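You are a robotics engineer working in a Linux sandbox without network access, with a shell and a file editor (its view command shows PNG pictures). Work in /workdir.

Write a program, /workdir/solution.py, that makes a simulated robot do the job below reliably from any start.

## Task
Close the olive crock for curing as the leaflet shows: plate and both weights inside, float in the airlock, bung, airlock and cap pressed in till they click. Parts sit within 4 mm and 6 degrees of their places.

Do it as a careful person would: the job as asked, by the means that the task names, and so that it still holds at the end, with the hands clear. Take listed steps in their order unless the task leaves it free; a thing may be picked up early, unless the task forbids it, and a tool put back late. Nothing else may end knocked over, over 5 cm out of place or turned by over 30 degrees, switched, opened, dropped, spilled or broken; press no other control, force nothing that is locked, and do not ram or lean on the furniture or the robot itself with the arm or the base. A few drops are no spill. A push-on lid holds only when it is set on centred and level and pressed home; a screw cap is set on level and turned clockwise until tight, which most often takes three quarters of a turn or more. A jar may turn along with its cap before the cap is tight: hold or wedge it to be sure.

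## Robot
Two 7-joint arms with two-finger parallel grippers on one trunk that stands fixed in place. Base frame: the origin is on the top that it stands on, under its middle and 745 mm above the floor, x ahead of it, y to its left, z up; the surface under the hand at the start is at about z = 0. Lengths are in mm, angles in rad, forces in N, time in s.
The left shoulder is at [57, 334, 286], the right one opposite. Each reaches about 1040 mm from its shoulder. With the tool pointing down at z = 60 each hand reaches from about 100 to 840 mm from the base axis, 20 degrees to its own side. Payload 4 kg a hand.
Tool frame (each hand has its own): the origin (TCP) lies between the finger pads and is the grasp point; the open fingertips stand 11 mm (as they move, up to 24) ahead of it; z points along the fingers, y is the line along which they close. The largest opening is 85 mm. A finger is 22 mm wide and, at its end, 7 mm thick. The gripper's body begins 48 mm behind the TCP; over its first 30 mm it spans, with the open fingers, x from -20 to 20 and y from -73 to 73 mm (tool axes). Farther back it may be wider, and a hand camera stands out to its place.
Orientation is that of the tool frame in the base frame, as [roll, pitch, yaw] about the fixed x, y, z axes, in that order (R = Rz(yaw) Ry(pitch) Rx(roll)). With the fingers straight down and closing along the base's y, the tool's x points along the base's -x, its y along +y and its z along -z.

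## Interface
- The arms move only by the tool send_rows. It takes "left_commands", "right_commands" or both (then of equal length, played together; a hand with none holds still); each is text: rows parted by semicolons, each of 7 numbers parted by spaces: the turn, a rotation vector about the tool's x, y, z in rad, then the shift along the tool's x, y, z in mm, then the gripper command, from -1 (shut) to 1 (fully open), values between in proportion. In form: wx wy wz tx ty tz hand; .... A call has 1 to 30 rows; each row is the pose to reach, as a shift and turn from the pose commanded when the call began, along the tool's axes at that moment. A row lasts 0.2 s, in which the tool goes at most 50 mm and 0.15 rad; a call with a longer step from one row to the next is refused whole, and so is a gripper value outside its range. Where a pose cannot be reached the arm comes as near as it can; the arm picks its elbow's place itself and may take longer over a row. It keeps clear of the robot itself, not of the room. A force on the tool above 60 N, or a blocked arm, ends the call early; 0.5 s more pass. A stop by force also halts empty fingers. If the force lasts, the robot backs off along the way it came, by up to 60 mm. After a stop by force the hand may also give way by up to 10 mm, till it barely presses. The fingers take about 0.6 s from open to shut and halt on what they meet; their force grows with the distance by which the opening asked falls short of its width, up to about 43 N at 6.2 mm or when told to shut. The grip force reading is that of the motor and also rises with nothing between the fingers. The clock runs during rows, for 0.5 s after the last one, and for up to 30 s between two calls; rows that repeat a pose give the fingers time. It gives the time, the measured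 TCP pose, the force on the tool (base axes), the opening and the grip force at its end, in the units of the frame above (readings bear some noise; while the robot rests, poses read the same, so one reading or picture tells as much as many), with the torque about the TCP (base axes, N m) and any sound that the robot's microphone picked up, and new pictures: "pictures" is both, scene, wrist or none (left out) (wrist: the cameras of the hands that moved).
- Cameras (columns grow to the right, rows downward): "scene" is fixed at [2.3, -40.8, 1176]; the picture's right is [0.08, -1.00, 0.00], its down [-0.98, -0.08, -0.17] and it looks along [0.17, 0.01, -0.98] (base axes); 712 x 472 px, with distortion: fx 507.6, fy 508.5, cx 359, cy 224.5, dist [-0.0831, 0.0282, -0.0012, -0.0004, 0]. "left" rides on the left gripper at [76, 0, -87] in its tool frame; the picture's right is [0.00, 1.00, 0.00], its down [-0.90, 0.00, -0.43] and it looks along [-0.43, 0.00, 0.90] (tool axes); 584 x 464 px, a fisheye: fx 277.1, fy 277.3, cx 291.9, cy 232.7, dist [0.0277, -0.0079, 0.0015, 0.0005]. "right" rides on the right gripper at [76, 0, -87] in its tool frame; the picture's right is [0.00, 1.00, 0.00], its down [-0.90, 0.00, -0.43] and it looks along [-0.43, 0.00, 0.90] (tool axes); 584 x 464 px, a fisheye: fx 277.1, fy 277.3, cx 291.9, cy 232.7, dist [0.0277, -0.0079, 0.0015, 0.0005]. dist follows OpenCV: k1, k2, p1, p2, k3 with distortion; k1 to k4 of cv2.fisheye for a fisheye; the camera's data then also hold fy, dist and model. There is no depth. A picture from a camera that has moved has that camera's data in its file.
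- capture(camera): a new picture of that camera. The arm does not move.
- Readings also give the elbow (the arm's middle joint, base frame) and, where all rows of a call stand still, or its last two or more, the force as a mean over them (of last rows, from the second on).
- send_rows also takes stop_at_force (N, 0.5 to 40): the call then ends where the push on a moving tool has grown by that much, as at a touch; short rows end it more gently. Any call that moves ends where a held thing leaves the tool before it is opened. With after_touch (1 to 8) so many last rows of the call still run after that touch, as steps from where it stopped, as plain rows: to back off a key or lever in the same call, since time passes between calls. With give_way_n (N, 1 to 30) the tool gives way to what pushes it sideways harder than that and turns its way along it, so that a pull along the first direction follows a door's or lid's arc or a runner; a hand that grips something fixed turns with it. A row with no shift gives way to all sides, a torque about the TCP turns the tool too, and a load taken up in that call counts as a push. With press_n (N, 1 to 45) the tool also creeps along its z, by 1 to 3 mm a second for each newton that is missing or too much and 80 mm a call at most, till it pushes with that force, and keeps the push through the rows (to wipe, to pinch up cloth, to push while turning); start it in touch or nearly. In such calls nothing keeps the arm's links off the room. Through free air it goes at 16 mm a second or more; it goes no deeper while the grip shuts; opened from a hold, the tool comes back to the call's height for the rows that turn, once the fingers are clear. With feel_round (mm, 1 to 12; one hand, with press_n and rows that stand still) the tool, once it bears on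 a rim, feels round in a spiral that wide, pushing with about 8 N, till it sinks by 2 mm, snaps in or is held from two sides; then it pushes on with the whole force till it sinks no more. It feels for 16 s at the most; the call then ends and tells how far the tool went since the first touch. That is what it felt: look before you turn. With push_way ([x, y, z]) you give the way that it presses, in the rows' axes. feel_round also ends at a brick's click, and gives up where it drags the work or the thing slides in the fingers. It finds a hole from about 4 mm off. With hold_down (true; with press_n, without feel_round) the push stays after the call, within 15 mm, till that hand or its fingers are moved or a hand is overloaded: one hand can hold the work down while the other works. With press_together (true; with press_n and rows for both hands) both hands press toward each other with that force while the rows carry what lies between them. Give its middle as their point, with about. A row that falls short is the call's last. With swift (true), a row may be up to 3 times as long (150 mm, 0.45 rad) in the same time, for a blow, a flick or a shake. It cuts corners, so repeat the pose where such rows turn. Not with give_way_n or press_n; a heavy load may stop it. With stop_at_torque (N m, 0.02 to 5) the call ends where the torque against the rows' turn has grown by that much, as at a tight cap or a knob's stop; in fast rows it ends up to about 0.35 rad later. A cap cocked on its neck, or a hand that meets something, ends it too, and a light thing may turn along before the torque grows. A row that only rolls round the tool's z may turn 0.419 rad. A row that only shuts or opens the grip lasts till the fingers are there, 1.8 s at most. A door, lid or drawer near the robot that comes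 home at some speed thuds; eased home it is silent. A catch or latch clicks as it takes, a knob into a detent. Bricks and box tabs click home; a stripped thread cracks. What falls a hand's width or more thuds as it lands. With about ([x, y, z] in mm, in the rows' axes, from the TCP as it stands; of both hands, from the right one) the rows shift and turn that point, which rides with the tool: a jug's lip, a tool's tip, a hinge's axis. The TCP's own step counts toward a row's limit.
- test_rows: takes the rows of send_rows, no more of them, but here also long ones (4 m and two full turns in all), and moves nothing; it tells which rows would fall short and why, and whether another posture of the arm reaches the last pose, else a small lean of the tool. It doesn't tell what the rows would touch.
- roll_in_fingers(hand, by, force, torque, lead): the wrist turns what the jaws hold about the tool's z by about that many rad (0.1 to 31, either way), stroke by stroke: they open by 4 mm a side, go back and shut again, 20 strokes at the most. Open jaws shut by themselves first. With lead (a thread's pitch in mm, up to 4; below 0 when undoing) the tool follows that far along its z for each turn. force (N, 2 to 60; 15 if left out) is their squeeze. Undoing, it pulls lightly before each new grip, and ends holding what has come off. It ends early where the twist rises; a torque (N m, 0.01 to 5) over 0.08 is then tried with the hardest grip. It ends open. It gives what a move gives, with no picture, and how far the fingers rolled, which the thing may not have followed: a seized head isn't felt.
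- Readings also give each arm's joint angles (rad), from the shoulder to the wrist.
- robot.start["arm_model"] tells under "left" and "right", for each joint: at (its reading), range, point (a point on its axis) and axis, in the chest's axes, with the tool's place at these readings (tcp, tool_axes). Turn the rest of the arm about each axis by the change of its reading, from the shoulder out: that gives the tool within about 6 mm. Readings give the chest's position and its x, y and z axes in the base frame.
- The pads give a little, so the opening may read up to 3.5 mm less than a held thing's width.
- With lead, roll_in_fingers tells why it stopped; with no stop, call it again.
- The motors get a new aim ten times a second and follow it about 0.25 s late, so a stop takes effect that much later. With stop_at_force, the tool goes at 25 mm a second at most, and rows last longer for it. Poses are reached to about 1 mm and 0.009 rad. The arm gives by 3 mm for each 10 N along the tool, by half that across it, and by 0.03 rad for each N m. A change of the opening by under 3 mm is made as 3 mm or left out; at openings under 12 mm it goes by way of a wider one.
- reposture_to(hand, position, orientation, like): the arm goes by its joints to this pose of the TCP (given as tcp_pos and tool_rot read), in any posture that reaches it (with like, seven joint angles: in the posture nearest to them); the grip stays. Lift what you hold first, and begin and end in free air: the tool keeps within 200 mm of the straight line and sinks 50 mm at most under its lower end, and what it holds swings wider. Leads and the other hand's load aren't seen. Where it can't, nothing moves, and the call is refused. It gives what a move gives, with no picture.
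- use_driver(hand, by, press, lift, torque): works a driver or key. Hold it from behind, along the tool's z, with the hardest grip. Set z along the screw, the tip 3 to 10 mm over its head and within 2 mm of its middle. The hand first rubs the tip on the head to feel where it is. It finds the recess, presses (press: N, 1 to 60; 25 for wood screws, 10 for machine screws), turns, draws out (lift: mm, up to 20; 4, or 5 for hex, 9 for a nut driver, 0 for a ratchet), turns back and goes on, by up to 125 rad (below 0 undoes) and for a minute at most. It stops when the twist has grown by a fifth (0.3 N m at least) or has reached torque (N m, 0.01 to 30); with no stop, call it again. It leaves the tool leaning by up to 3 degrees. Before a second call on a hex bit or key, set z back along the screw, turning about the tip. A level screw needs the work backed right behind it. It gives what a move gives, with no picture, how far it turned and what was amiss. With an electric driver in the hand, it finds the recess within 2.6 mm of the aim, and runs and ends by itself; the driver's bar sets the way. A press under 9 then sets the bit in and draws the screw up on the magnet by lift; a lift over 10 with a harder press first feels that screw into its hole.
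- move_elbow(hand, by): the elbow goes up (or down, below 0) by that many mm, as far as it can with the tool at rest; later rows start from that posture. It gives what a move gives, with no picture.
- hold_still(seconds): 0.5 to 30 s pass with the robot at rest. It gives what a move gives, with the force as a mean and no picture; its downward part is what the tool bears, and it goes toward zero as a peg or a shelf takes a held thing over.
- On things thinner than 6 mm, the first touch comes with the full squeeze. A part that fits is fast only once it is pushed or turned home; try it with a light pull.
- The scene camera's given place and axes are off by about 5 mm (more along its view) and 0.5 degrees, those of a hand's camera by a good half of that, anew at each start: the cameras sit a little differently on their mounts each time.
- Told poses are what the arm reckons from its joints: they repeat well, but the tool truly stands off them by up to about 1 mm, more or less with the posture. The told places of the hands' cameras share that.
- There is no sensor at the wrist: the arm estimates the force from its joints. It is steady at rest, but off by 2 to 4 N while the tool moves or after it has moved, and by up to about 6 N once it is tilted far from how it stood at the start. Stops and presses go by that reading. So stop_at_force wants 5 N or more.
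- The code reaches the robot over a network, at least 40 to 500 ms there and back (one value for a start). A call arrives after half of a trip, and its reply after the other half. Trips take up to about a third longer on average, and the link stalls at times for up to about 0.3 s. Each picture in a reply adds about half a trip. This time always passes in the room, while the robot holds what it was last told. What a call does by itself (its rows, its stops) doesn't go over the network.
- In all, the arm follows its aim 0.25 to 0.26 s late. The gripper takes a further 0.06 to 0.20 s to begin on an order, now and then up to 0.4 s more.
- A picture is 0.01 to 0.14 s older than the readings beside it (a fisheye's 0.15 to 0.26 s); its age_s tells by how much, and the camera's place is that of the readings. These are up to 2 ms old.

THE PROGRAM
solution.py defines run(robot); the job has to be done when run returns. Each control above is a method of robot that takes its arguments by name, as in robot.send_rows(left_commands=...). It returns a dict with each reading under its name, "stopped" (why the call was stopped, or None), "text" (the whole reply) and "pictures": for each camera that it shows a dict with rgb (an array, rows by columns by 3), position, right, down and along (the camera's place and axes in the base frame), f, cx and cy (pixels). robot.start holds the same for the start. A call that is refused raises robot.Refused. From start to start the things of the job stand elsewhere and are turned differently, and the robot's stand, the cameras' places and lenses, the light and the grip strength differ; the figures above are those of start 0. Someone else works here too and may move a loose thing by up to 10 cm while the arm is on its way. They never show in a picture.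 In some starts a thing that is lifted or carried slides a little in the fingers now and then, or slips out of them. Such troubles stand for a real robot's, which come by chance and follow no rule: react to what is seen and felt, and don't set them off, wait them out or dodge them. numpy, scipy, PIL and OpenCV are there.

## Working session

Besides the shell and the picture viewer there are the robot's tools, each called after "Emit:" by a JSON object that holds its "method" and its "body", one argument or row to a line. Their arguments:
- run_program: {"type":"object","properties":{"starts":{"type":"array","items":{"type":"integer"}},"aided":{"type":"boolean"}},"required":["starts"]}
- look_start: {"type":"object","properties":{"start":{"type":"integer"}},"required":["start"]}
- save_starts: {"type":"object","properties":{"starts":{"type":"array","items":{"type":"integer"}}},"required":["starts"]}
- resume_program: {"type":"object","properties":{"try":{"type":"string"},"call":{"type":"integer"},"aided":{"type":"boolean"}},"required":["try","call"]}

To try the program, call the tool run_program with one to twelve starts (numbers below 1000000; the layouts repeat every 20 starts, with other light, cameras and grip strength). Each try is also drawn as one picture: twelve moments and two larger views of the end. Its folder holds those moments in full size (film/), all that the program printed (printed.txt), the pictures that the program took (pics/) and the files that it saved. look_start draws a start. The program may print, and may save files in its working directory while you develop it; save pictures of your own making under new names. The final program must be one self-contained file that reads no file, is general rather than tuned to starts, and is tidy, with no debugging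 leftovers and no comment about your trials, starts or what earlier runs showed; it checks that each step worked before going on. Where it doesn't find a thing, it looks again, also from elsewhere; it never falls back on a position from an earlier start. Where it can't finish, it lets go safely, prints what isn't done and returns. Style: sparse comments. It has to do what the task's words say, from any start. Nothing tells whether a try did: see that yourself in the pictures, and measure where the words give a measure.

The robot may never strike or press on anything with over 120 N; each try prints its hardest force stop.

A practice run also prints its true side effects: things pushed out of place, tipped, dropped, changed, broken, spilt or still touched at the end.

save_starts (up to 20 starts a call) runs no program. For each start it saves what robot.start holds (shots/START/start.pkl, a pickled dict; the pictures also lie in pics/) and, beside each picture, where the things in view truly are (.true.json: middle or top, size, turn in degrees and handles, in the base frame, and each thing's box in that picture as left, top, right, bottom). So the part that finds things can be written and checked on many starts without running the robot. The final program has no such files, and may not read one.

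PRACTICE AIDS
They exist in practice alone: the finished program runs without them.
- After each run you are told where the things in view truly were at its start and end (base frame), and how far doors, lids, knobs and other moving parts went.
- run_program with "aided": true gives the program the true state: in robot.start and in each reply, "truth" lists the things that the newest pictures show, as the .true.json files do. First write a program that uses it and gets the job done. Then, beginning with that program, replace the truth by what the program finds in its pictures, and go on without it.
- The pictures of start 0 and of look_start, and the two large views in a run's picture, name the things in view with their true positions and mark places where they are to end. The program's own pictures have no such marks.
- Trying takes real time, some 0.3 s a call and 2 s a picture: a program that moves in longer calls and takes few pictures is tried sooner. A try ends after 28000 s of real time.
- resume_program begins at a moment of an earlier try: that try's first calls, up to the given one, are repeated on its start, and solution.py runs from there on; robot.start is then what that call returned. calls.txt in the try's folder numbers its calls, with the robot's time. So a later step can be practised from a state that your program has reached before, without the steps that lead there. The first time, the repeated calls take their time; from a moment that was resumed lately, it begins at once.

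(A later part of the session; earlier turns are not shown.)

```bash
cd /workdir && cat src/a_head.py src/b_parts.py src/c_arm.py
```

```text
"""Closes the olive crock in the leaflet's order: plate, two weights, lid, bung, airlock, float, cap."""
from contextlib import suppress
from dataclasses import dataclass, replace
from itertools import cycle, product

import cv2
import numpy as np
from scipy.spatial.transform import Rotation

UP = np.array([0.0, 0.0, 1.0])
FLAT = np.array([1.0, 1.0, 0.0])
FINGERS_DOWN = np.diag([-1.0, 1.0, -1.0])


class Trouble(Exception):
    """A step went wrong in a way that another attempt may mend."""


def unit(v):
    return v / (np.linalg.norm(v, axis=-1, keepdims=True) + 1e-12)


def wrap(angle):
    return (angle + np.pi) % (2 * np.pi) - np.pi


def turn(vector):
    return cv2.Rodrigues(np.asarray(vector, float))[0]


def turn_between(a, b):
    """Rotation vector, in the axes of a, that takes a to b."""
    return Rotation.from_matrix(a.T @ b).as_rotvec()


def heading(angle):
    return np.array([np.cos(angle), np.sin(angle), 0.0])


def tool_axes(yaw, lean=0.0):
    """Fingers down, camera toward -heading(yaw); a lean about the closing line raises the camera."""
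    return turn(yaw * UP) @ FINGERS_DOWN @ turn([0, lean, 0])


class Pose:
    def __init__(self, p, R=np.eye(3)):
        self.p, self.R = np.array(p, float), np.array(R, float)

    def __matmul__(self, other):
        return Pose(self.place(other.p), self.R @ other.R)

    def __add__(self, shift):
        return Pose(self.p + shift, self.R)

    def place(self, points):
        return np.asarray(points) @ self.R.T + self.p

    def inverse(self):
        return Pose(-self.R.T @ self.p, self.R.T)

    def at_height(self, z):
        return Pose(self.p * FLAT + z * UP, self.R)

    def apart(self, other):
        return np.linalg.norm((self.p - other.p)[:2])

    @property
    def yaw(self):
        return np.arctan2(self.R[1, 1], self.R[0, 1]) - np.pi / 2

    @property
    def tilt(self):
        return np.arccos(np.clip(self.R[2, 2], -1, 1))


def upright(p, yaw=0.0):
    return Pose(p, turn(yaw * UP))


def disc(radius, z):
    angles = np.radians(np.arange(0, 360, 5))
    return np.c_[radius * np.cos(angles), radius * np.sin(angles), np.full(len(angles), z)]


def drum(radius, low, high):
    return np.vstack([disc(radius, low), disc(radius, high)])


def slab(length, width, *heights):
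    return np.array([(x * length / 2, y * width / 2, z) for x in (-1, 1) for y in (-1, 1) for z in heights])


def half_moon(*heights, radius=61.4, chord=5.3, handle=30.8):
    angles = np.linspace(np.arcsin(chord / radius), np.pi - np.arcsin(chord / radius), 37)
    return np.array([(radius * np.cos(a), radius * np.sin(a) - handle, z) for a in angles for z in heights])


@dataclass(frozen=True, eq=False)
class Part:
    """A part's frame has its origin at the foot, under the handle's middle; z is up, x runs along a handle."""
    name: str
    radius: float
    height: float
    pieces: tuple       # convex point sets, each with its shade against what surrounds it
    colour: tuple       # ranges of hue, saturation and value
    stands: float = 0   # usual height of the foot when loose
    seat: float = 0     # height of the foot when fitted
    width: float = 0    # between the fingers
    hold: float = 0     # height at which the fingers take it
    floor: float = 0    # height that the fingertips keep above
    period: float = 0   # turn after which it looks the same; 0 if round
    tips: float = 0     # opening at which the fingertips press it till it clicks
    squeeze: float = 0  # opening asked for while it is held
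    play: float = 22    # how much wider than the part the fingers open round it
    quality: float = 0.5  # that a match needs in a survey
    count: int = 1
    tilts: tuple = (0,)  # at which it can come to rest, in degrees

    def tinted(self, hsv):
        low, high = np.array(self.colour, np.float32).T
        hsv = np.where(hsv > [330, 2, 2], hsv - 360, hsv)
        return np.all((low <= hsv) & (hsv <= high), -1)

    def lowest(self, up):
        return min((points @ up).min() for points, _ in self.pieces)

    @property
    def topples(self):
        return len(self.tilts) > 1

    @property
    def waist(self):
        return self.height + self.floor - self.hold - 2.5

    def middle(self, pose):
        return pose.place(self.height / 2 * UP)

    def swivels(self, pose):
        """Whether a turn about the vertical makes a difference."""
        return bool(self.period) or abs(pose.R[2, 2]) < 0.9


BRIGHT, DARK, ANY = 1, -1, 0
HUES = (-30, 330)
CROCK = Part('crock', 75, 115, ((disc(68.9, 114), ANY), (drum(75, 108, 113), ANY)), (HUES, (0, 1), (0, 1)))
OPEN_CROCK = replace(CROCK, colour=((40, 110), (0.25, 1), (0.03, 0.7)))
PLATE = Part('plate', 63.5, 38, ((slab(57.2, 5.7, 37.6), BRIGHT), (drum(63.4, 0, 4.6), BRIGHT)),
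             (HUES, (0, 0.32), (0.2, 1)), stands=5, seat=62, width=6, hold=23, floor=10, period=np.pi,
             quality=0.65)
WEIGHT = Part('weight', 62, 34, ((half_moon(15.3), BRIGHT), (half_moon(0, 15.3), ANY)),
              ((20, 75), (0.08, 0.55), (0.18, 1)), stands=5, seat=66, width=12, hold=28, floor=17.5, period=2 * np.pi,
              play=14, quality=0.65, count=2)
LID = Part('lid', 75, 33, ((disc(10.15, 32.4), DARK), (drum(21.9, 26, 32), ANY), (drum(74.9, 7, 13), ANY)),
           ((0, 32), (0.12, 1), (0.15, 1)), stands=5, seat=108, width=44, hold=28, floor=17, quality=0.6)
BUNG = Part('bung', 15, 27, ((disc(4.6, 26.8), DARK), (drum(14.9, 11, 26.8), DARK),
                             (np.vstack([disc(8.5, 0.6), disc(10.1, 11)]), ANY), (disc(3.5, 0), DARK)),
            (HUES, (0, 0.5), (0, 0.33)), stands=2, seat=130, width=30, hold=25, floor=13, tips=13, squeeze=26,
            tilts=(0, 61, 90, 180))
AIRLOCK = Part('airlock', 18, 62, ((disc(15.45, 62), DARK), (disc(18.15, 62), BRIGHT), (drum(18.15, 14.5, 62), BRIGHT),
                                   (drum(4.1, 0, 14.5), BRIGHT)),
               (HUES, (0, 0.42), (0.28, 1)), stands=7, seat=143, width=36, hold=50, floor=38, tips=25,
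               tilts=(0, 90, 180))
FLOAT = Part('float', 11, 40, ((drum(10.5, 0, 38.7), ANY), (disc(8.1, 0), DARK)),
             ((34, 65), (0.48, 1), (0.35, 1)), stands=5, seat=160, width=22, hold=33, floor=24, tilts=(0, 90, 180))
CAP = Part('cap', 22, 15, ((drum(21.4, 0, 13.8), ANY), (disc(18.1, 0), DARK)),
           ((-20, 12), (0.5, 1), (0.2, 1)), stands=5, seat=197, width=44, hold=16, floor=3.5, tips=14,
           tilts=(0, 90, 180))


def fingertip(gap):
    """How far the fingertips stand ahead of the TCP at this opening."""
    return 24 - 13 * (gap / 85) ** 2.6


class Arm:
    def __init__(self, robot, side):
        self.robot, self.side = robot, side
        self.reading = robot.start
        self.model = robot.start['arm_model'][side]
        self.chest = np.array(robot.start['chest position'], float)
        self.shoulder = np.array(self.model['point'][0]) * FLAT + self.chest
        self.lens = self.pose.inverse() @ camera_of(robot.start['pictures'][side])
        self.mount = Pose([0, 0, 0])
        self.opening = 85.0
        self.load = self.taken = self.held = None
        self.clicked = False
        self.edge = abs(self.shoulder[1]) + 120  # the room is known to be free up to this y

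    def read(self, key):
        return np.array(self.reading[f'{self.side}_{key}'], float)

    @property
    def pose(self):
        return Pose(self.read('tcp_pos'), Rotation.from_euler('xyz', self.read('tool_rot')).as_matrix())

    @property
    def gap(self):
        return float(self.read('finger_gap'))

    @property
    def lowest(self):
        return self.pose.place(slab(22, self.gap, fingertip(self.gap)))[:, 2].min()

    @property
    def easy_twist(self):
        return np.clip(self.twist(self.pose), 1.4, 4.9)

    def holds(self, part):
        return max(part.width - 5, part.squeeze + 1.2) < self.gap < part.width + 3

    def look(self):
        picture = self.robot.capture(camera=self.side)['pictures'][self.side]
        return View(picture, self.mount, camera_of(picture) @ self.lens.inverse(), self.gap)

    def bearing(self, point):
        return np.arctan2(point[1] - self.shoulder[1], point[0] - self.shoulder[0])

    def twist(self, pose):
        """The tool's yaw about the arm's plane; the last joint ends at 0 and at 2 pi."""
        return (pose.yaw - self.bearing(pose.p - 309 * pose.R[:, 2])) % (2 * np.pi)

    def forward(self, joints):
        frame, axes, points = Pose(self.chest), [], []
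        for axis, point, angle in zip(self.model['axis'], self.model['point'], joints - self.model['at']):
            axes.append(frame.R @ axis)
            points.append(frame.place(point))
            R = turn(np.array(axis) * angle)
            frame = frame @ Pose(point - R @ point, R)
        return frame @ Pose(self.model['tcp'], np.array(self.model['tool_axes']).T), np.array(axes), np.array(points)

    def posture(self, pose):
        """Joint angles that reach the pose with the elbow up and room in every joint, or None."""
        wrist = pose.p - 309 * pose.R[:, 2]
        if not 250 < np.linalg.norm(wrist - self.shoulder) < 722:
            return None
        sign, moving = -self.model['axis'][0][2], [0, 1, 3, 4, 5, 6]
        for elbow in (0, 0.6, -0.6):
            joints = np.array([-sign * self.bearing(wrist), 0.4, elbow, 1.7, 0, 1.0, sign * (np.pi - self.twist(pose))])
            for _ in range(20):
                tool, axes, points = self.forward(joints)
                error = np.r_[pose.p - tool.p, 200 * tool.R @ turn_between(tool.R, pose.R)]
                if np.linalg.norm(error) < 0.5:
                    room = np.minimum(*((np.array(self.model['range']) - joints[:, None]) * [-1, 1]).T)
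                    free = np.all(room > [0.2, 0.2, 0.2, 0.03, 0.3, 0.1, 0.4 if elbow else 0.25])
                    if free and points[3, 1] < self.edge - 70:
                        return joints
                    break
                jacobian = np.c_[np.cross(axes, tool.p - points), 200 * axes][moving].T
                step = np.linalg.solve(jacobian.T @ jacobian + 20 * np.eye(6), jacobian.T @ error)
                joints[moving] += step * min(1, 0.4 / np.abs(step).max())
        return None

    def reaches(self, *poses):
        return all(self.posture(pose) is not None for pose in poses)

    def rows(self, poses):
        base = self.pose.inverse()
        steps = [base @ pose for pose in poses]
        grip = np.clip(self.opening / 42.5 - 1, -1, 1)
        rows = [np.r_[turn_between(np.eye(3), step.R), step.p, grip] for step in steps]
        return {f'{self.side}_commands': '; '.join(' '.join(f'{v:.4f}' for v in row) for row in rows)}

    def send(self, poses, **options):
        self.reading = self.robot.send_rows(**self.rows(poses), pictures='none', **options)
        self.clicked |= 'snap' in self.reading['text']
        return self.reading['stopped']

    def follow(self, poses):
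        """Goes through the poses, which are expected to lie in free air."""
        for first in range(0, len(poses), 20):
            stopped = self.send(poses[first:first + 20])
            if stopped:
                raise Trouble(f'the {self.side} arm was stopped: {stopped}')

    def line(self, goal, step):
        start = self.pose
        spin = turn_between(start.R, goal.R)
        count = int(max(np.linalg.norm(goal.p - start.p) / step, np.linalg.norm(spin) / 0.12)) + 1
        return [Pose(start.p + (goal.p - start.p) * s, start.R @ turn(spin * s))
                for s in np.linspace(0, 1, count + 1)[1:]]

    def glide(self, goal, step=30):
        self.follow(self.line(goal, step))

    def settle(self, goal, within=0.35):
        for _ in range(4):
            self.follow(self.line(goal, 20) + [goal])
            if np.linalg.norm(self.pose.p - goal.p) < within:
                break

    def swing(self, goal):
        """A straight move whose turn keeps off the end of the last joint."""
        start = self.pose
        yaw = self.twist(goal) - self.twist(start) + wrap(
            self.bearing(goal.p - 309 * goal.R[:, 2]) - self.bearing(start.p - 309 * start.R[:, 2]))
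        rest = turn_between(turn(yaw * UP) @ start.R, goal.R)
        count = int(max(np.linalg.norm(goal.p - start.p) / 32, (abs(yaw) + np.linalg.norm(rest)) / 0.11)) + 1
        self.follow([Pose(start.p + (goal.p - start.p) * s, turn(yaw * s * UP) @ start.R @ turn(rest * s))
                     for s in np.linspace(0, 1, count + 1)])

    def rise(self, z):
        if self.pose.p[2] < z - 1:
            self.glide(self.pose.at_height(z))

    def misses(self, goal):
        return np.linalg.norm(self.pose.p - goal.p) > 5 or np.linalg.norm(turn_between(self.pose.R, goal.R)) > 0.05

    def travel(self, goal, height):
        """Goes to the goal by way of that height, moving by the joints and ending with the elbow up."""
        self.rise(height)
        over = goal.at_height(max(height, goal.p[2]))
        joints = self.posture(over)
        try:
            if joints is None:
                self.swing(over)
            else:
                self.reading = self.robot.reposture_to(
                    hand=self.side, position=over.p.tolist(), like=joints.tolist(),
                    orientation=Rotation.from_matrix(over.R).as_euler('xyz').tolist())
        except self.robot.Refused:
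            self.swing(over)
        self.settle(goal, 3)
        if self.misses(goal):
            raise Trouble(f'the {self.side} arm fell short')

    def carry(self, goal):
        """Takes a load to the goal, in a level line if the arm can."""
        self.rise(goal.p[2])
        self.swing(goal)
        self.settle(goal, 2)
        if self.misses(goal):
            self.travel(goal, goal.p[2] + 60)

    def lower(self, depth, force):
        """Goes straight down until something pushes back; tells whether it did."""
        return bool(self.send(self.line(self.pose + -depth * UP, 4.5), stop_at_force=force))

    def push(self, force, inward=0.0, **options):
        way = unit(-UP - inward * heading(self.bearing(self.pose.p)))
        self.send([self.pose] * 8, press_n=force, push_way=(self.pose.R.T @ way).tolist(), **options)

    def set_fingers(self, opening):
        """Waits till the fingers are there or, in closing, bear on something."""
        self.opening = opening
        for _ in range(3):
            self.send([self.pose] * 2)
            if abs(self.gap - opening) < 4 or self.gap > opening and self.read('grasp_force') > 10:
                break
```

```bash
cd /workdir && cat build.sh; cat src/b_view.py; cat dev/drift.py; ls src dev/*.py | head -50; ls runs | wc -l
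```

```text
#!/bin/sh
cd /workdir/src; cat a_head.py b_parts.py b_view.py b_find.py c_arm.py d_job.py > ../final.py
if [ "$1" = final ]; then cp ../final.py ../solution.py; else cat ../final.py z_dev.py $2 $3 > ../solution.py; fi
python3 -m py_compile ../solution.py


def sample(image, pixels):
    pixels = pixels.astype(np.float32)
    return cv2.remap(image, pixels[..., 0], pixels[..., 1], cv2.INTER_LINEAR, borderMode=cv2.BORDER_REPLICATE)


def rim(points, eye):
    """Those points of a convex piece that form its outline as seen from the eye, in order."""
    rays = points - eye
    along = unit(rays.mean(0))
    across = unit(np.cross(along, np.eye(3)[np.abs(along).argmin()]))
    flat = rays @ np.c_[across, np.cross(along, across)] / (rays @ along)[:, None]
    return points[cv2.convexHull(1000 * flat.astype(np.float32), returnPoints=False)[:, 0]]


def walk(corners, step):
    """Evenly spaced points round a closed line, with the way that it runs at each."""
    closed = np.vstack([corners, corners[:1]])
    run = np.r_[0, np.cumsum(np.linalg.norm(np.diff(closed, axis=0), axis=1))]
    at = np.arange(step / 2, run[-1], step)
    point = lambda s: np.stack([np.interp(s % run[-1], run, column) for column in closed.T], 1)
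    return point(at), unit(point(at + 0.5) - point(at - 0.5))


def camera_of(picture):
    return Pose(picture['position'], np.c_[picture['right'], picture['down'], picture['along']])


class View:
    """A hand camera's picture; hidden marks what the hand covers."""

    def __init__(self, picture, mount, tool, gap):
        self.lens, self.mount, self.tool = picture, mount, tool
        self.told = camera_of(picture)
        rgb = cv2.GaussianBlur(picture['rgb'].astype(np.float32) / 255, (0, 0), 0.7)
        self.lab, self.hsv = cv2.cvtColor(rgb, cv2.COLOR_RGB2Lab), cv2.cvtColor(rgb, cv2.COLOR_RGB2HSV)
        self.hidden = np.ones(rgb.shape[:2], np.uint8)
        cv2.circle(self.hidden, (int(picture['cx']), int(picture['cy'])), int(picture['f']), 0, -1)
        cv2.rectangle(self.hidden, (0, 0), rgb.shape[1::-1], 1, 7)
        tip = fingertip(gap)
        for side in (-1, 1):
            joints = [(11, gap / 2, gap / 2 + 8, tip), (11, gap / 2, gap / 2 + 14, tip - 22),
                      (14, gap / 2, gap / 2 + 22, tip - 42), (20, 0.4 * gap, gap / 2 + 30, tip - 52), (22, 0, 76, -64)]
            for pair in zip(joints, joints[1:]):
                self.cover(self.hidden, tool.place([(x, side * y, z) for wide, *span, z in pair
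                                                    for x in (-wide, wide) for y in span]))
        self.cover(self.hidden, tool.place(slab(76, 150, -48, -70) * [0.6, 1, 1]))

    @property
    def camera(self):
        return self.told @ self.mount

    def project(self, points):
        x, y, z = np.moveaxis(self.camera.inverse().place(points), -1, 0)
        aside = np.hypot(x, y) + 1e-9
        angle = np.minimum(np.arctan2(aside, z), 1.6)
        scale = angle * np.polyval([*self.lens['dist'][::-1], 1], angle ** 2) / aside
        return np.stack([x * scale * self.lens['f'] + self.lens['cx'],
                         y * scale * self.lens['fy'] + self.lens['cy']], -1)

    def cover(self, mask, points):
        line = np.round(self.project(walk(rim(points, self.camera.p), 4)[0])).astype(np.int32)
        cv2.fillPoly(mask, [line], 1)
        cv2.polylines(mask, [line], True, 1, 4)

    def hide(self, part, pose):
        for points, _ in part.pieces:
            self.cover(self.hidden, pose.place(points))

    def outline(self, part, pose, masked=True):
        """The part's visible edge points, the ways that its edges run there, and their shades."""
        eye = pose.inverse().place(self.camera.p)
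        hidden, found = self.hidden * masked, []
        for piece, shade in sorted(part.pieces, key=lambda piece: abs(piece[0][:, 2].mean() - eye[2])):
            points, ways = walk(rim(piece, eye), max(np.linalg.norm(eye) / 130, part.radius / 30))
            free = sample(hidden, self.project(pose.place(points))[None])[0] == 0
            found.append(np.c_[points, ways, np.full(len(points), shade)][free])
            if np.ptp(piece[:, 2]):
                self.cover(hidden, pose.place(piece))
        found = np.vstack(found)
        return found[:, :3], found[:, 3:6], found[:, 6]

    def edges(self, part, pose, reach):
        """For each edge point of the part: the nearby edge in the picture, and how sharp it is."""
        points, ways, shades = self.outline(part, pose)
        pixels, steps = self.project(pose.place(points)), np.arange(-reach - 1, reach + 1.1, 0.5)
        normals = unit(self.project(pose.place(points + 0.5 * ways)) - pixels)[:, ::-1] * [1, -1]
        if not len(points):
            return points, normals, pixels, shades
        strip = pixels[:, None] + steps[:, None] * normals[:, None]
        colours = sum(sample(self.lab, strip + side * normals[:, None, ::-1] * [1, -1]) for side in (-1.2, 0, 1.2)) / 3
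        change, steps = colours[:, :-2] - colours[:, 2:], steps[1:-1]
        sharp = np.linalg.norm(change, axis=2) * (change[..., 0] * shades[:, None] >= 0)
        peaks = sharp[:, 1:-1] * (sharp[:, 1:-1] >= np.maximum(sharp[:, :-2], sharp[:, 2:]))
        best = 1 + np.argmax(peaks * np.exp(-(steps[1:-1] / reach) ** 2), axis=1)
        before, at, after = (sharp[np.arange(len(best)), best + k] for k in (-1, 0, 1))
        offset = steps[best] + np.clip(0.25 * (after - before) / np.maximum(2 * at - before - after, 1e-6), -0.25, 0.25)
        return points, normals, pixels + offset[:, None] * normals, at * (at >= np.maximum(before, after))

    def matches(self, part, pose):
        """Which points of the part's visible outline lie on an edge of the picture."""
        points, _, targets, sharp = self.edges(part, pose, 4)
        return (np.linalg.norm(self.project(pose.place(points)) - targets, axis=1) < 1) & (sharp > 1)

    def agreement(self, part, pose):
        matches = self.matches(part, pose)
        return matches.sum() / (len(matches) + 5)


def fit(part, views, guess, spread, axes=np.eye(3), mount_spread=(0,) * 6, reaches=(5, 3, 2, 2), seeds=None):
    """Moves the part's model, and the camera's mount if it is free, till the outlines lie on the pictures' edges."""
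    spread = np.r_[spread, mount_spread].astype(float)
    basis = np.diag(spread)[spread > 0]
    x = np.zeros(len(basis))

    def moved(x):
        step = x @ basis
        for view in views if any(mount_spread) else ():
            view.mount = Pose(step[6:9], turn(step[9:]))
        return Pose(guess.p + axes @ step[:3], turn(axes @ step[3:6]) @ guess.R)

    def misses(x):
        pose = moved(x)
        return np.concatenate([np.sum((view.project(pose.place(points)) - targets) * normals, 1)
                               for view, (points, normals, targets, _) in zip(views, edges)])

    for reach in reaches:
        edges = [view.edges(part, pose, reach) for view, pose in zip(views, seeds or [moved(x)] * len(views))]
        seeds = None
        trust = np.concatenate([sharp ** 2 / (sharp ** 2 + 4) * 150 / (len(sharp) + 20) for *_, sharp in edges])
        miss = misses(x)
        slope = np.stack([(misses(x + 0.01 * axis) - miss) / 0.01 for axis in np.eye(len(x))], 1)
        step = np.zeros(len(x))
        for width in (10 * reach, reach, reach / 2, reach / 4, reach / 4):
            weight = trust / (1 + ((miss + slope @ step) / width) ** 2) ** 2
            step = -np.linalg.solve(slope.T * weight @ slope + np.eye(len(x)), slope.T * weight @ miss + x)
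        x += step
    return moved(x)
import sys,json,glob,numpy as np
for run in sorted(sum([glob.glob(a) for a in sys.argv[1:]],[])):
    try: log=json.load(open(run+'/log.json'))
    except Exception: continue
    row=[];crock=None
    for r in log:
        t={x['name']:x for x in r['truth'] or []}
        if 'olive crock' in t: crock=np.array(t['olive crock']['centre'][:2])
        if r['tag'].startswith('inspect') and 'crock lid' in t and t['crock lid']['centre'][2]>100:
            name=r['tag'].split()[-1]
            s=f"{name}:{(np.array(t['crock lid']['centre'][:2])-crock).round(1).tolist()}"
            if name in('float','cap') and 'airlock float' in t: s+=f" fl{(np.array(t['airlock float']['centre'][:2])-crock).round(1).tolist()}"
            row.append(s.replace('.0','').replace(', ',','))
    print(run[5:],crock,' '.join(row))
dev/base.py
dev/bundle.py
dev/cam.py
dev/crock2.py
dev/crocktest.py
dev/d1.py
dev/d2.py
dev/data.py
dev/drift.py
dev/e1.py
dev/e2.py
dev/e3.py
dev/e4.py
dev/e5.py
dev/ed.py
dev/fb.py
dev/fitdev.py
dev/helpers.py
dev/idtest.py
dev/iktest.py
dev/lib.py
dev/meas.py
dev/montage.py
dev/plantest.py
dev/score.py
dev/seq.py
dev/t1.py
dev/t2.py
dev/t3.py
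dev/z.py

src:
a_head.py
b_find.py
b_parts.py
b_view.py
c_arm.py
d_job.py
job0.py
job1.py
parts0.py
truth0.py
x_d0.py
x_d1.py
x_drop.py
x_k0.py
x_k1.py
x_lay.py
x_press.py
x_res.py
114
```

```bash
cd /workdir && cat src/b_find.py; ls runs/035_start133/pics | head -80; sed -n 1,5p runs/035_start133/calls.txt
```

```text
CREDIBLE = 0.42


def vote(view, part, poses, centre, reach):
    """Slides each pose's outline over the level square round the centre; gives the best places with their scores."""
    eye = view.camera.p
    outlines = [view.outline(part, pose, False)[:2] for pose in poses]
    level = np.median(poses[0].place(outlines[0][0])[:, 2])
    flat = lambda points: (eye + (points - eye) * ((level - eye[2]) / (points[:, 2] - eye[2]))[:, None])[:, :2]
    cell = max(np.linalg.norm(eye - poses[0].p) / 330, (reach + part.radius) / 260)
    middle = part.middle(poses[0])[:2]
    size = int(max(np.abs(flat(pose.place(o[0])) - middle).max() for o, pose in zip(outlines, poses)) / cell) + 3
    steps = cell * np.arange(-int(reach / cell) - size, int(reach / cell) + size + 1)
    ground = np.stack([*np.meshgrid(centre[0] + steps, centre[1] + steps), np.full((len(steps),) * 2, level)], -1)
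    pixels = view.project(ground)
    seen = sample(view.hidden, pixels) == 0
    dx, dy = (cv2.Sobel(sample(view.lab, pixels), cv2.CV_32F, k, 1 - k, scale=1 / 8) for k in (1, 0))
    grain = ((dx + 1j * dy) ** 2).sum(2) / ((dx ** 2 + dy ** 2).sum(2) + 3) * seen
    tinted = (part.tinted(sample(view.hsv, pixels)) & seen).astype(np.float32)
    slide = lambda image, kernel: cv2.filter2D(np.float32(image), -1, np.float32(kernel))[size:-size, size:-size]
    scores = []
    for (points, ways), pose in zip(outlines, poses):
        spots = flat(pose.place(points))
        ways = unit(flat(pose.place(points + ways)) - spots)
        spots = np.round((spots - middle) / cell).astype(np.int32) + size
        edge, face = np.zeros((2 * size + 1,) * 2, complex), np.zeros((2 * size + 1,) * 2, np.uint8)
        np.add.at(edge, (spots[:, 1], spots[:, 0]), -(ways @ [1, 1j]) ** 2 / len(spots))
        cv2.fillConvexPoly(face, cv2.convexHull(spots), 1)
        shown = np.maximum(slide(seen, face / face.sum()), 0.4)
        scores.append((slide(grain.real, edge.real) + slide(grain.imag, edge.imag)) / shown
                      * np.clip(slide(tinted, face / face.sum()) / shown / 0.4, 0, 1))
    best, which = np.max(scores, 0), np.argmax(scores, 0)
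    peaks = np.argwhere((best == cv2.dilate(best, np.ones((size | 1,) * 2))) & (best > 0.12))
    found = [(best[i, j], poses[which[i, j]] + [*(ground[i + size, j + size, :2] - middle), 0]) for i, j in peaks]
    return sorted(found, key=lambda item: -item[0])


def find(view, part, poses, centre, reach, rise=3):
    """The part's poses near the centre that the picture bears out, with their qualities, the best first."""
    found = []
    for score, rough in vote(view, part, poses, centre, reach)[:4 if reach > 30 else 2]:
        if reach > 30 and score > 0.25:
            there = [pose + (part.middle(rough) - part.middle(pose)) for pose in poses]
            score, rough = (vote(view, part, there, part.middle(rough), 8) + [(score, rough)])[0]
        pose = fit(part, [view], rough, (3, 3, rise, 0, 0, 0.1 * part.swivels(rough)))
        found.append(((view.agreement(part, pose) + score) / 2, pose))
    return sorted((item for item in found if item[0] > CREDIBLE), key=lambda item: -item[0])


def rest_pose(part, at, tilt, yaw):
    """The part at rest with its middle over that point, tipped toward heading(yaw)."""
    R = turn([0, np.radians(tilt), 0])
    level = 3 - part.lowest(R[2]) if tilt else part.stands
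    return upright(at * FLAT, yaw) @ Pose([-R[0, 2] * part.height / 2, 0, level], R)


def rest_poses(part, at, tilt):
    yaws = np.arange(0, 2 * np.pi, 0.2) if tilt % 180 else np.arange(0, part.period or 0.1, 0.13)
    return [rest_pose(part, at, tilt, yaw) for yaw in yaws]


def swivelled(part, pose, yaw):
    return upright(part.middle(pose), yaw) @ (pose + -part.middle(pose))


def relocate(view, part, pose, reach, rise=2.5, swivel=0.1):
    """The part's pose near where it is expected, or None."""
    swivel *= part.swivels(pose)
    poses = [swivelled(part, pose, yaw) for yaw in {-swivel, 0, swivel}]
    found = find(view, part, poses, part.middle(pose), reach, rise)
    return found[0][1] if found else None


def identify(views, part, groups, at, reach, levels):
    """The pose that explains the pictures best, or None: like one of the groups' poses, near that point,
    and with its underside between these levels."""
    poses = [pose for view in views for group in groups for _, pose in find(view, part, group, at, reach)[:1]]
    poses += [swivelled(part, pose, np.pi) for pose in poses if part.topples and part.swivels(pose)]
    rock = 0 if part.topples else 0.2
    poses = [fit(part, views, pose, (3, 3, 2, rock, rock, 0.1 * part.swivels(pose)), reaches=(5, 5, 3, 2, 2))
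             for pose in poses]
    poses = [pose for pose in poses if levels[0] < pose.p[2] + part.lowest(pose.R[2]) < levels[1]]
    return max(poses, key=lambda pose: sum(np.sum(view.matches(part, pose) - 0.35) for view in views), default=None)


def credible(views, part, pose):
    return bool(views and pose) and np.median([view.agreement(part, pose) for view in views]) > CREDIBLE
000_left.json
000_left.png
000_right.json
000_right.png
000_scene.json
000_scene.png
004_right.json
004_right.png
008_left.json
008_left.png
015_left.json
015_left.png
018_left.json
018_left.png
023_left.json
023_left.png
028_left.json
028_left.png
032_left.json
032_left.png
036_left.json
036_left.png
040_left.json
040_left.png
043_left.json
043_left.png
053_left.json
053_left.png
056_left.json
056_left.png
068_left.json
068_left.png
073_left.json
073_left.png
077_left.json
077_left.png
080_left.json
080_left.png
088_left.json
088_left.png
092_left.json
092_left.png
104_left.json
104_left.png
109_left.json
109_left.png
112_left.json
112_left.png
116_left.json
116_left.png
125_left.json
125_left.png
128_left.json
128_left.png
140_left.json
140_left.png
147_right.json
147_right.png
150_right.json
150_right.png
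155_right.json
155_right.png
159_right.json
159_right.png
163_right.json
163_right.png
166_right.json
166_right.png
169_right.json
169_right.png
173_right.json
173_right.png
181_right.json
181_right.png
184_right.json
184_right.png
197_right.json
197_right.png
201_right.json
201_right.png
1 7.3 s reposture_to
2 8.2 s send_rows
3 8.3 s capture
4 22.2 s reposture_to
5 23.1 s send_rows
```

```bash
cd /workdir && ls src; cat src/z_dev.py; python3 dev/drift.py 'runs/0[23]*' | cut -c1-220 | tail -50; cat dev/crock2.py | head -60; cat dev/lib.py; cat dev/data.py
```

```text
a_head.py
b_find.py
b_parts.py
b_view.py
c_arm.py
d_job.py
job0.py
job1.py
parts0.py
truth0.py
x_d0.py
x_d1.py
x_drop.py
x_k0.py
x_k1.py
x_lay.py
x_press.py
x_res.py
x_see.py
x_tip.py
z_dev.py


import inspect as _inspect, json as _json, sys as _sys, traceback as _tb
_LOG, _T = [], {'truth': None}
_NAME = {'crock': 'olive crock', 'plate': 'pressing plate', 'weight': 'half-moon weight', 'lid': 'crock lid', 'bung': 'rubber bung', 'airlock': 'airlock body', 'float': 'airlock float', 'cap': 'airlock cap'}


def _true(part, near):
    ts = [t for t in _T['truth'] or [] if t['name'] == _NAME[part.name]]
    if not ts:
        return ''
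    mid = near.place([0, 2.6 * (part is WEIGHT), part.height / 2])
    t = min(ts, key=lambda t: np.linalg.norm(np.array(t['centre']) - mid))
    d = mid - [*t['centre'][:2], sum(t['foot_top_z']) / 2]
    return f"err={d.round(1).tolist()}" + (f" yaw={np.degrees(wrap((near.yaw - np.radians(t['yaw'])) * 2) / 2):.1f}" if part.period else '') + (f" TILT={t['tilt']}" if t['tilt'] > 1 else '')


def _look(self):
    reply = self.robot.capture(camera=self.side)
    picture = reply['pictures'][self.side]
    view = View(picture, self.mount, camera_of(picture) @ self.lens.inverse(), self.gap)
    stack = [f for f in _inspect.stack()[1:8] if not f.function.startswith('_')]
    part = next((f.frame.f_locals['part'].name for f in stack if 'part' in f.frame.f_locals), '')
    tag = '<'.join([f.function for f in stack if f.function != 'look_at'][:2])
    _T['truth'] = reply.get('truth')
    _LOG.append(dict(tag=tag + ' ' + part, side=self.side, p=view.tool.p.tolist(), R=view.tool.R.tolist(), gap=self.gap, truth=reply.get('truth'), clock=self.reading['clock'],
                     mount=[self.mount.p.tolist(), self.mount.R.tolist()], held=self.load and [self.held.p.tolist(), self.held.R.tolist()]))
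    _json.dump(_LOG, open('log.json', 'w'))
    view.number = len(_LOG) - 1
    return view


def _wrap(owner, name, after):
    inner = getattr(owner, name) if owner else globals()[name]

    def _outer(*a, **k):
        result = inner(*a, **k)
        after(result, *a, **k)
        return result
    setattr(owner, name, _outer) if owner else globals().__setitem__(name, _outer)


def _sent(stopped, arm, poses, **o):
    odd = [l[:140] for l in arm.reading['text'].split('\n') if not l.startswith(('clock', 'left_', 'right_', 'chest')) and 'joints allow' not in l]
    o.pop('push_way', None)
    if odd or o:
        print(f"  {arm.reading['clock']:6.1f} {arm.side} {o or ''} p={arm.pose.p.round(1).tolist()} F={arm.read('contact_force').tolist()} gap={arm.gap}", odd or '')


Arm.look = _look
_wrap(Arm, 'send', _sent)
_wrap(None, 'find', lambda r, view, part, poses, centre, reach, rise=3: (r or reach < 200 and reach != 20 or poses[0].p[2] > 50) and print(f"   find #{view.number} {part.name} t{np.degrees(poses[0].tilt):.0f} r{reach}:", '; '.join(f"{q:.2f} {p.p.round(1).tolist()} {_true(part, p)}" for q, p in r)))
_wrap(Job, 'calibrate', lambda r, job, arm, part: print('  mount', arm.side, arm.mount.p.round(2), np.degrees(turn_between(np.eye(3), arm.mount.R)).round(2)))
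_wrap(Job, 'plan', lambda g, job, arm, thing, goals: print(f"{arm.reading['clock']:6.1f} PLAN {thing.part.name} at {thing.pose.p.round().tolist()} tilt {np.degrees(thing.pose.tilt):.0f} lean {np.degrees(np.arctan2(g.R[2, 0], -g.R[2, 2])):.0f} relay {thing.rest is not None} twist {arm.twist(thing.pose @ g):.2f} room {job.clearance(thing.pose @ g, thing.part.width + thing.part.play, thing):.0f}"))
_wrap(Job, 'fetch', lambda r, job, arm, thing, grasp: print(f"   held {arm.held.p.round(1).tolist()} gap {arm.gap} from {arm.load.pose.p.round(1).tolist()} {_true(thing.part, arm.load.pose)}"))
_wrap(Job, 'track', lambda v, job, arm: print(f"   track #{v.number} {arm.held.p.round(1).tolist()} foot-seat {(arm.pose @ arm.held).p[2] - arm.load.part.seat:.1f} gap {arm.gap} {_true(arm.load.part, v.tool @ arm.held)}"))
_wrap(Job, 'inspect', lambda r, job, arm, part, goal: print(f"{arm.reading['clock']:6.1f} DONE {part.name} off {(r.pose.p - goal.p).round(1).tolist()}"))
_wrap(Job, 'insert', lambda r, job, arm, goal: print(f"   inserted {r} off {((arm.pose @ arm.held).p - goal.p).round(1).tolist()} foot-seat {(arm.pose @ arm.held).p[2] - arm.load.part.seat:.1f}"))
_wrap(None, 'identify', lambda r, views, part, *a: print('  identify', len(views), r and f"tilt {np.degrees(r.tilt):.0f} yaw {np.degrees(r.yaw):.0f} {[round(float(v.agreement(part, r)), 2) for v in views]} {r.p.round().tolist()} {_true(part, r)}" or [(t['centre'], t['tilt']) for t in _T['truth'] or [] if t['name'] == _NAME[part.name]]))
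_run = run


def run(robot):
    _sys.stdout = open('out.txt', 'w', buffering=1)
    try:
        _run(robot)
    except (Exception, SystemExit):
        _tb.print_exc(file=_sys.stdout)
    _sys.stdout = _sys.__stdout__
    print(''.join(l for l in open('out.txt') if not l.startswith(' ') and not l[:4].strip().replace('.', '').isdigit())[-500:])
020_start50 [383. -90.] lid:[1,2] bung:[1,1] airlock:[0,1] float:[0,1] fl[-1,1] cap:[0,0] fl[-2,1]
020_start53 [ 341. -147.] lid:[2,-1] bung:[3,-1] airlock:[3,0]
020_start54 [386. 111.] lid:[-1,1]
021_start53 [ 341. -147.] lid:[2,0] bung:[2,0] airlock:[3,1] float:[3,1] fl[3,2] cap:[3,1] fl[3,2]
021_start55 [385. -82.] lid:[0,1] bung:[1,1] airlock:[1,3] float:[1,3] fl[0,2] cap:[0,3] fl[0,2]
021_start56 [375.   7.] lid:[2,1] bung:[2,2] airlock:[1,2]
021_start57 [400. 126.] lid:[-1,1] bung:[0,-2] airlock:[1,0] float:[1,0] fl[1,1] cap:[2,0] fl[1,2]
022_start58 [411. 131.] 
022_start59 [394. 156.] 
022_start60 [397. 109.] 
022_start61 [375. 149.] 
022_start62 [384. -27.] 
022_start63 [409.  94.] 
023_start58 [411. 131.] 
023_start59 [394. 156.] lid:[0,-1] bung:[1,0] airlock:[1,1] float:[1,1] fl[2,0] cap:[-1,-2] fl[1,-3] cap:[-1,-2] fl[1,-3]
023_start60 [397. 109.] lid:[0,0] bung:[2,2] bung:[2,2] airlock:[2,2] float:[2,2] fl[3,0] cap:[2,2] fl[3,0]
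023_start61 [375. 149.] lid:[0,1] bung:[0,1] airlock:[1,2] float:[1,2] fl[0,2] cap:[1,2] fl[0,2]
023_start62 [384. -27.] lid:[2,1] bung:[2,0] airlock:[2,0] float:[2,0] fl[2,0] cap:[1,-2] fl[0,-2]
023_start63 [409.  94.] lid:[1,-1] bung:[1,-1] airlock:[2,2] float:[2,2] fl[2,2] cap:[2,2] fl[2,2]
024_start64 [387. -52.] 
024_start65 [394.  73.] 
024_start66 [406. -73.] 
024_start67 [406. -73.] 
024_start68 [396. 108.] 
025_start65 [394.  73.] 
025_start66 [406. -73.] lid:[1,0] bung:[0,-1] airlock:[1,0]
025_start68 [396. 108.] 
026_start69 [397. 194.] lid:[-1,0] bung:[-2,-1] airlock:[0,1] float:[0,1] fl[-1,1] cap:[-1,0] fl[-2,0]
026_start70 [383. -92.] lid:[0,0] bung:[0,-2] airlock:[1,0] float:[1,0] fl[2,-1] cap:[0,-1] fl[2,-1]
026_start71 [393. 168.] lid:[-1,0] bung:[-2,-1] airlock:[-2,-1] float:[-2,-1] fl[-1,-2] cap:[-2,-1] fl[-1,-2]
026_start72 [389. 121.] lid:[-2,0] bung:[-2,0] airlock:[-1,1] float:[-1,1] fl[-2,2] cap:[-1,1] fl[-2,2]
026_start73 [ 341. -147.] lid:[0,-2] bung:[0,-3] airlock:[0,-3] float:[0,-3] fl[0,-4] cap:[0,-3] fl[0,-4]
026_start74 [386. 111.] lid:[0,-1] bung:[0,-1] airlock:[0,-1] float:[0,-1] fl[0,-3] cap:[0,-1] fl[0,-3]
026_start75 [385. -82.] lid:[1,0] bung:[-3,0] airlock:[0,1] float:[0,1] fl[1,2] cap:[-1,0] fl[0,1]
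026_start76 [376.   7.] lid:[1,0] bung:[-1,-1] airlock:[0,-2] float:[0,-2] fl[-1,-1] cap:[-1,-2] fl[-1,-1]
027_start77 [400. 126.] lid:[0,-2] bung:[1,-2] airlock:[0,-2] float:[0,-2] fl[1,-2] cap:[0,-2] fl[1,-2]
027_start78 [411. 131.] lid:[0,0] bung:[-1,-2] airlock:[-3,0] float:[-3,0] fl[-2,0] cap:[-3,0] fl[-2,0]
027_start79 [394. 156.] lid:[0,0] bung:[0,-1] airlock:[0,-2] float:[0,-2] fl[0,-2] cap:[0,-2] fl[0,-2]
027_start80 [397. 109.] lid:[0,-1] bung:[1,0] airlock:[1,0] float:[1,0] fl[1,0] cap:[1,0] fl[1,0]
027_start81 [375. 149.] lid:[0,1] bung:[0,0] airlock:[0,0] float:[0,0] fl[0,1] cap:[-1,0] fl[0,1]
027_start82 [384. -27.] lid:[0,-1] bung:[0,-2] airlock:[0,-2] float:[0,-2] fl[0,-2] cap:[0,-2] fl[0,-2]
034_start118 [411. 131.] bung:[0,1]
from lib import *
import pickle
R=[]
for n,i,tag,lens,m,t,h,p,f in pickle.load(open('/tmp/crock.pkl','rb')):
    v=View(lens,Pose(*m),Pose(*t),85); v.hidden=h; R.append((n,i,tag,v,Pose(p),f))
outer=(drum(75,108,113),ANY)
M={'B3':(outer,(disc(68.9,114),ANY)),'B4':((disc(74.7,113),ANY),(disc(68.9,114),ANY)),'B5':((disc(74.7,113),ANY),(disc(68.9,114),DARK),(disc(65.8,62),ANY))}
for name,pieces in M.items():
    P=replace(CROCK,pieces=pieces); out={}
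    rng=np.random.default_rng(0)
    for n,i,tag,v,t,f in R:
        k=('full ' if f else 'empty ')+('sight' if tag.startswith('track') else 'held' if 'aim' in tag else 'free')
        r=find(v,P,[t+heading(rng.uniform(0,7))*5],t.p+heading(rng.uniform(0,7))*5,25,0)
        out.setdefault(k,[]).append((r[0][0],*(r[0][1].p-t.p)[:2]) if r else (0,99,99))
    print(name)
    for k,a in sorted(out.items()):
        a=np.array(a); e=np.hypot(a[:,1],a[:,2]); ok=e<3.5
        print('  ',k,len(a),'bad',(~ok).sum(),'q min/med',a[ok,0].min().round(2),np.median(a[ok,0]).round(2),'err mean',a[ok,1:].mean(0).round(2),'rms',np.sqrt((e[ok]**2).mean()).round(2),'max',e[ok].max().round(1))
import sys,json,glob,os
sys.path.insert(0,'/workdir/dev')
import data, cam
from cam import save
for f in ('a_head','b_parts','b_view','b_find'):
    if os.path.exists(f'/workdir/src/{f}.py'): exec(compile(open(f'/workdir/src/{f}.py').read(),f,'exec'))
NAME={'crock': 'olive crock', 'plate': 'pressing plate', 'weight': 'half-moon weight', 'lid': 'crock lid', 'bung': 'rubber bung', 'airlock': 'airlock body', 'float': 'airlock float', 'cap': 'airlock cap'}
PARTS={p.name:p for p in (CROCK,PLATE,WEIGHT,LID,BUNG,AIRLOCK,FLOAT,CAP)}
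RUNS=sorted(glob.glob('/workdir/runs/009_*')+glob.glob('/workdir/runs/010_*'))
NONE=Pose([0,0,0])
def tool(r): return Pose(r['p'],r['R'])
def view(r,mount=None): return View(data.pic(r),mount or (Pose(*r['mount']) if 'mount' in r else NONE),tool(r),r['gap'])
def truths(r,part):
    out=[]
    for t in r['truth'] or []:
        if t['name']==NAME[part.name]:
            pose=upright(np.array(t['centre'])*FLAT+(sum(t['foot_top_z'])/2-part.height/2)*UP,np.radians(t['yaw']))
            if part.name=="weight": pose=pose+-2.4*pose.R[:,1]
            pose.raw=t; out.append(pose)
    return out
def show(v,items,centre=None,size=200,out=400,mask=True,gamma=.8,label=''):
    c=v.project(items[0][1].place([0,0,items[0][0].height/2])) if centre is None else np.array(centre)
    s=out/size
    M=np.array([[s,0,(out-1)/2-s*c[0]],[0,s,(out-1)/2-s*c[1]]])
    rgb=(255*(v.lens['rgb']/255)**gamma).astype(np.uint8)
    if mask:
        e=cv2.morphologyEx(v.hidden,cv2.MORPH_GRADIENT,np.ones((2,2),np.uint8))>0; rgb[e]=rgb[e]*.5+np.array([0,0,127])
    im=cv2.warpAffine(rgb,M,(out,out),flags=cv2.INTER_CUBIC)
    for part,pose in items:
        pts,n,t,sh=v.edges(part,pose,3)
        px=v.project(pose.place(pts))
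        for q,u,h in zip(px,t,sh):
            a=np.round(M@[*q,1]).astype(int); good=np.linalg.norm(q-u)<1 and h>1
            cv2.circle(im,(int(a[0]),int(a[1])),1,(0,255,0) if good else (255,0,255),-1)
    cv2.putText(im,label,(3,12),0,.42,(0,255,255),1)
    return im
def grid(name,ims,cols):
    ims=list(ims)
    while len(ims)%cols: ims.append(ims[0]*0)
    save(name,np.vstack([np.hstack(ims[i:i+cols]) for i in range(0,len(ims),cols)]))
import sys,json,glob,os
sys.path.insert(0,'/workdir/dev')
from cam import *
from fitdev import loadpng
def records(run):
    log=json.load(open(run+'/log.json'))
    files={c:[f for f in sorted(glob.glob(f'{run}/pics/*_{c}.png')) if not os.path.basename(f).startswith('000_')] for c in ('left','right')}
    n={'left':0,'right':0}
    for r in log:
        r['file']=files[r['side']][n[r['side']]]; n[r['side']]+=1; r['run']=run
    return log
def pic(r): return loadpng(r['file'])
```

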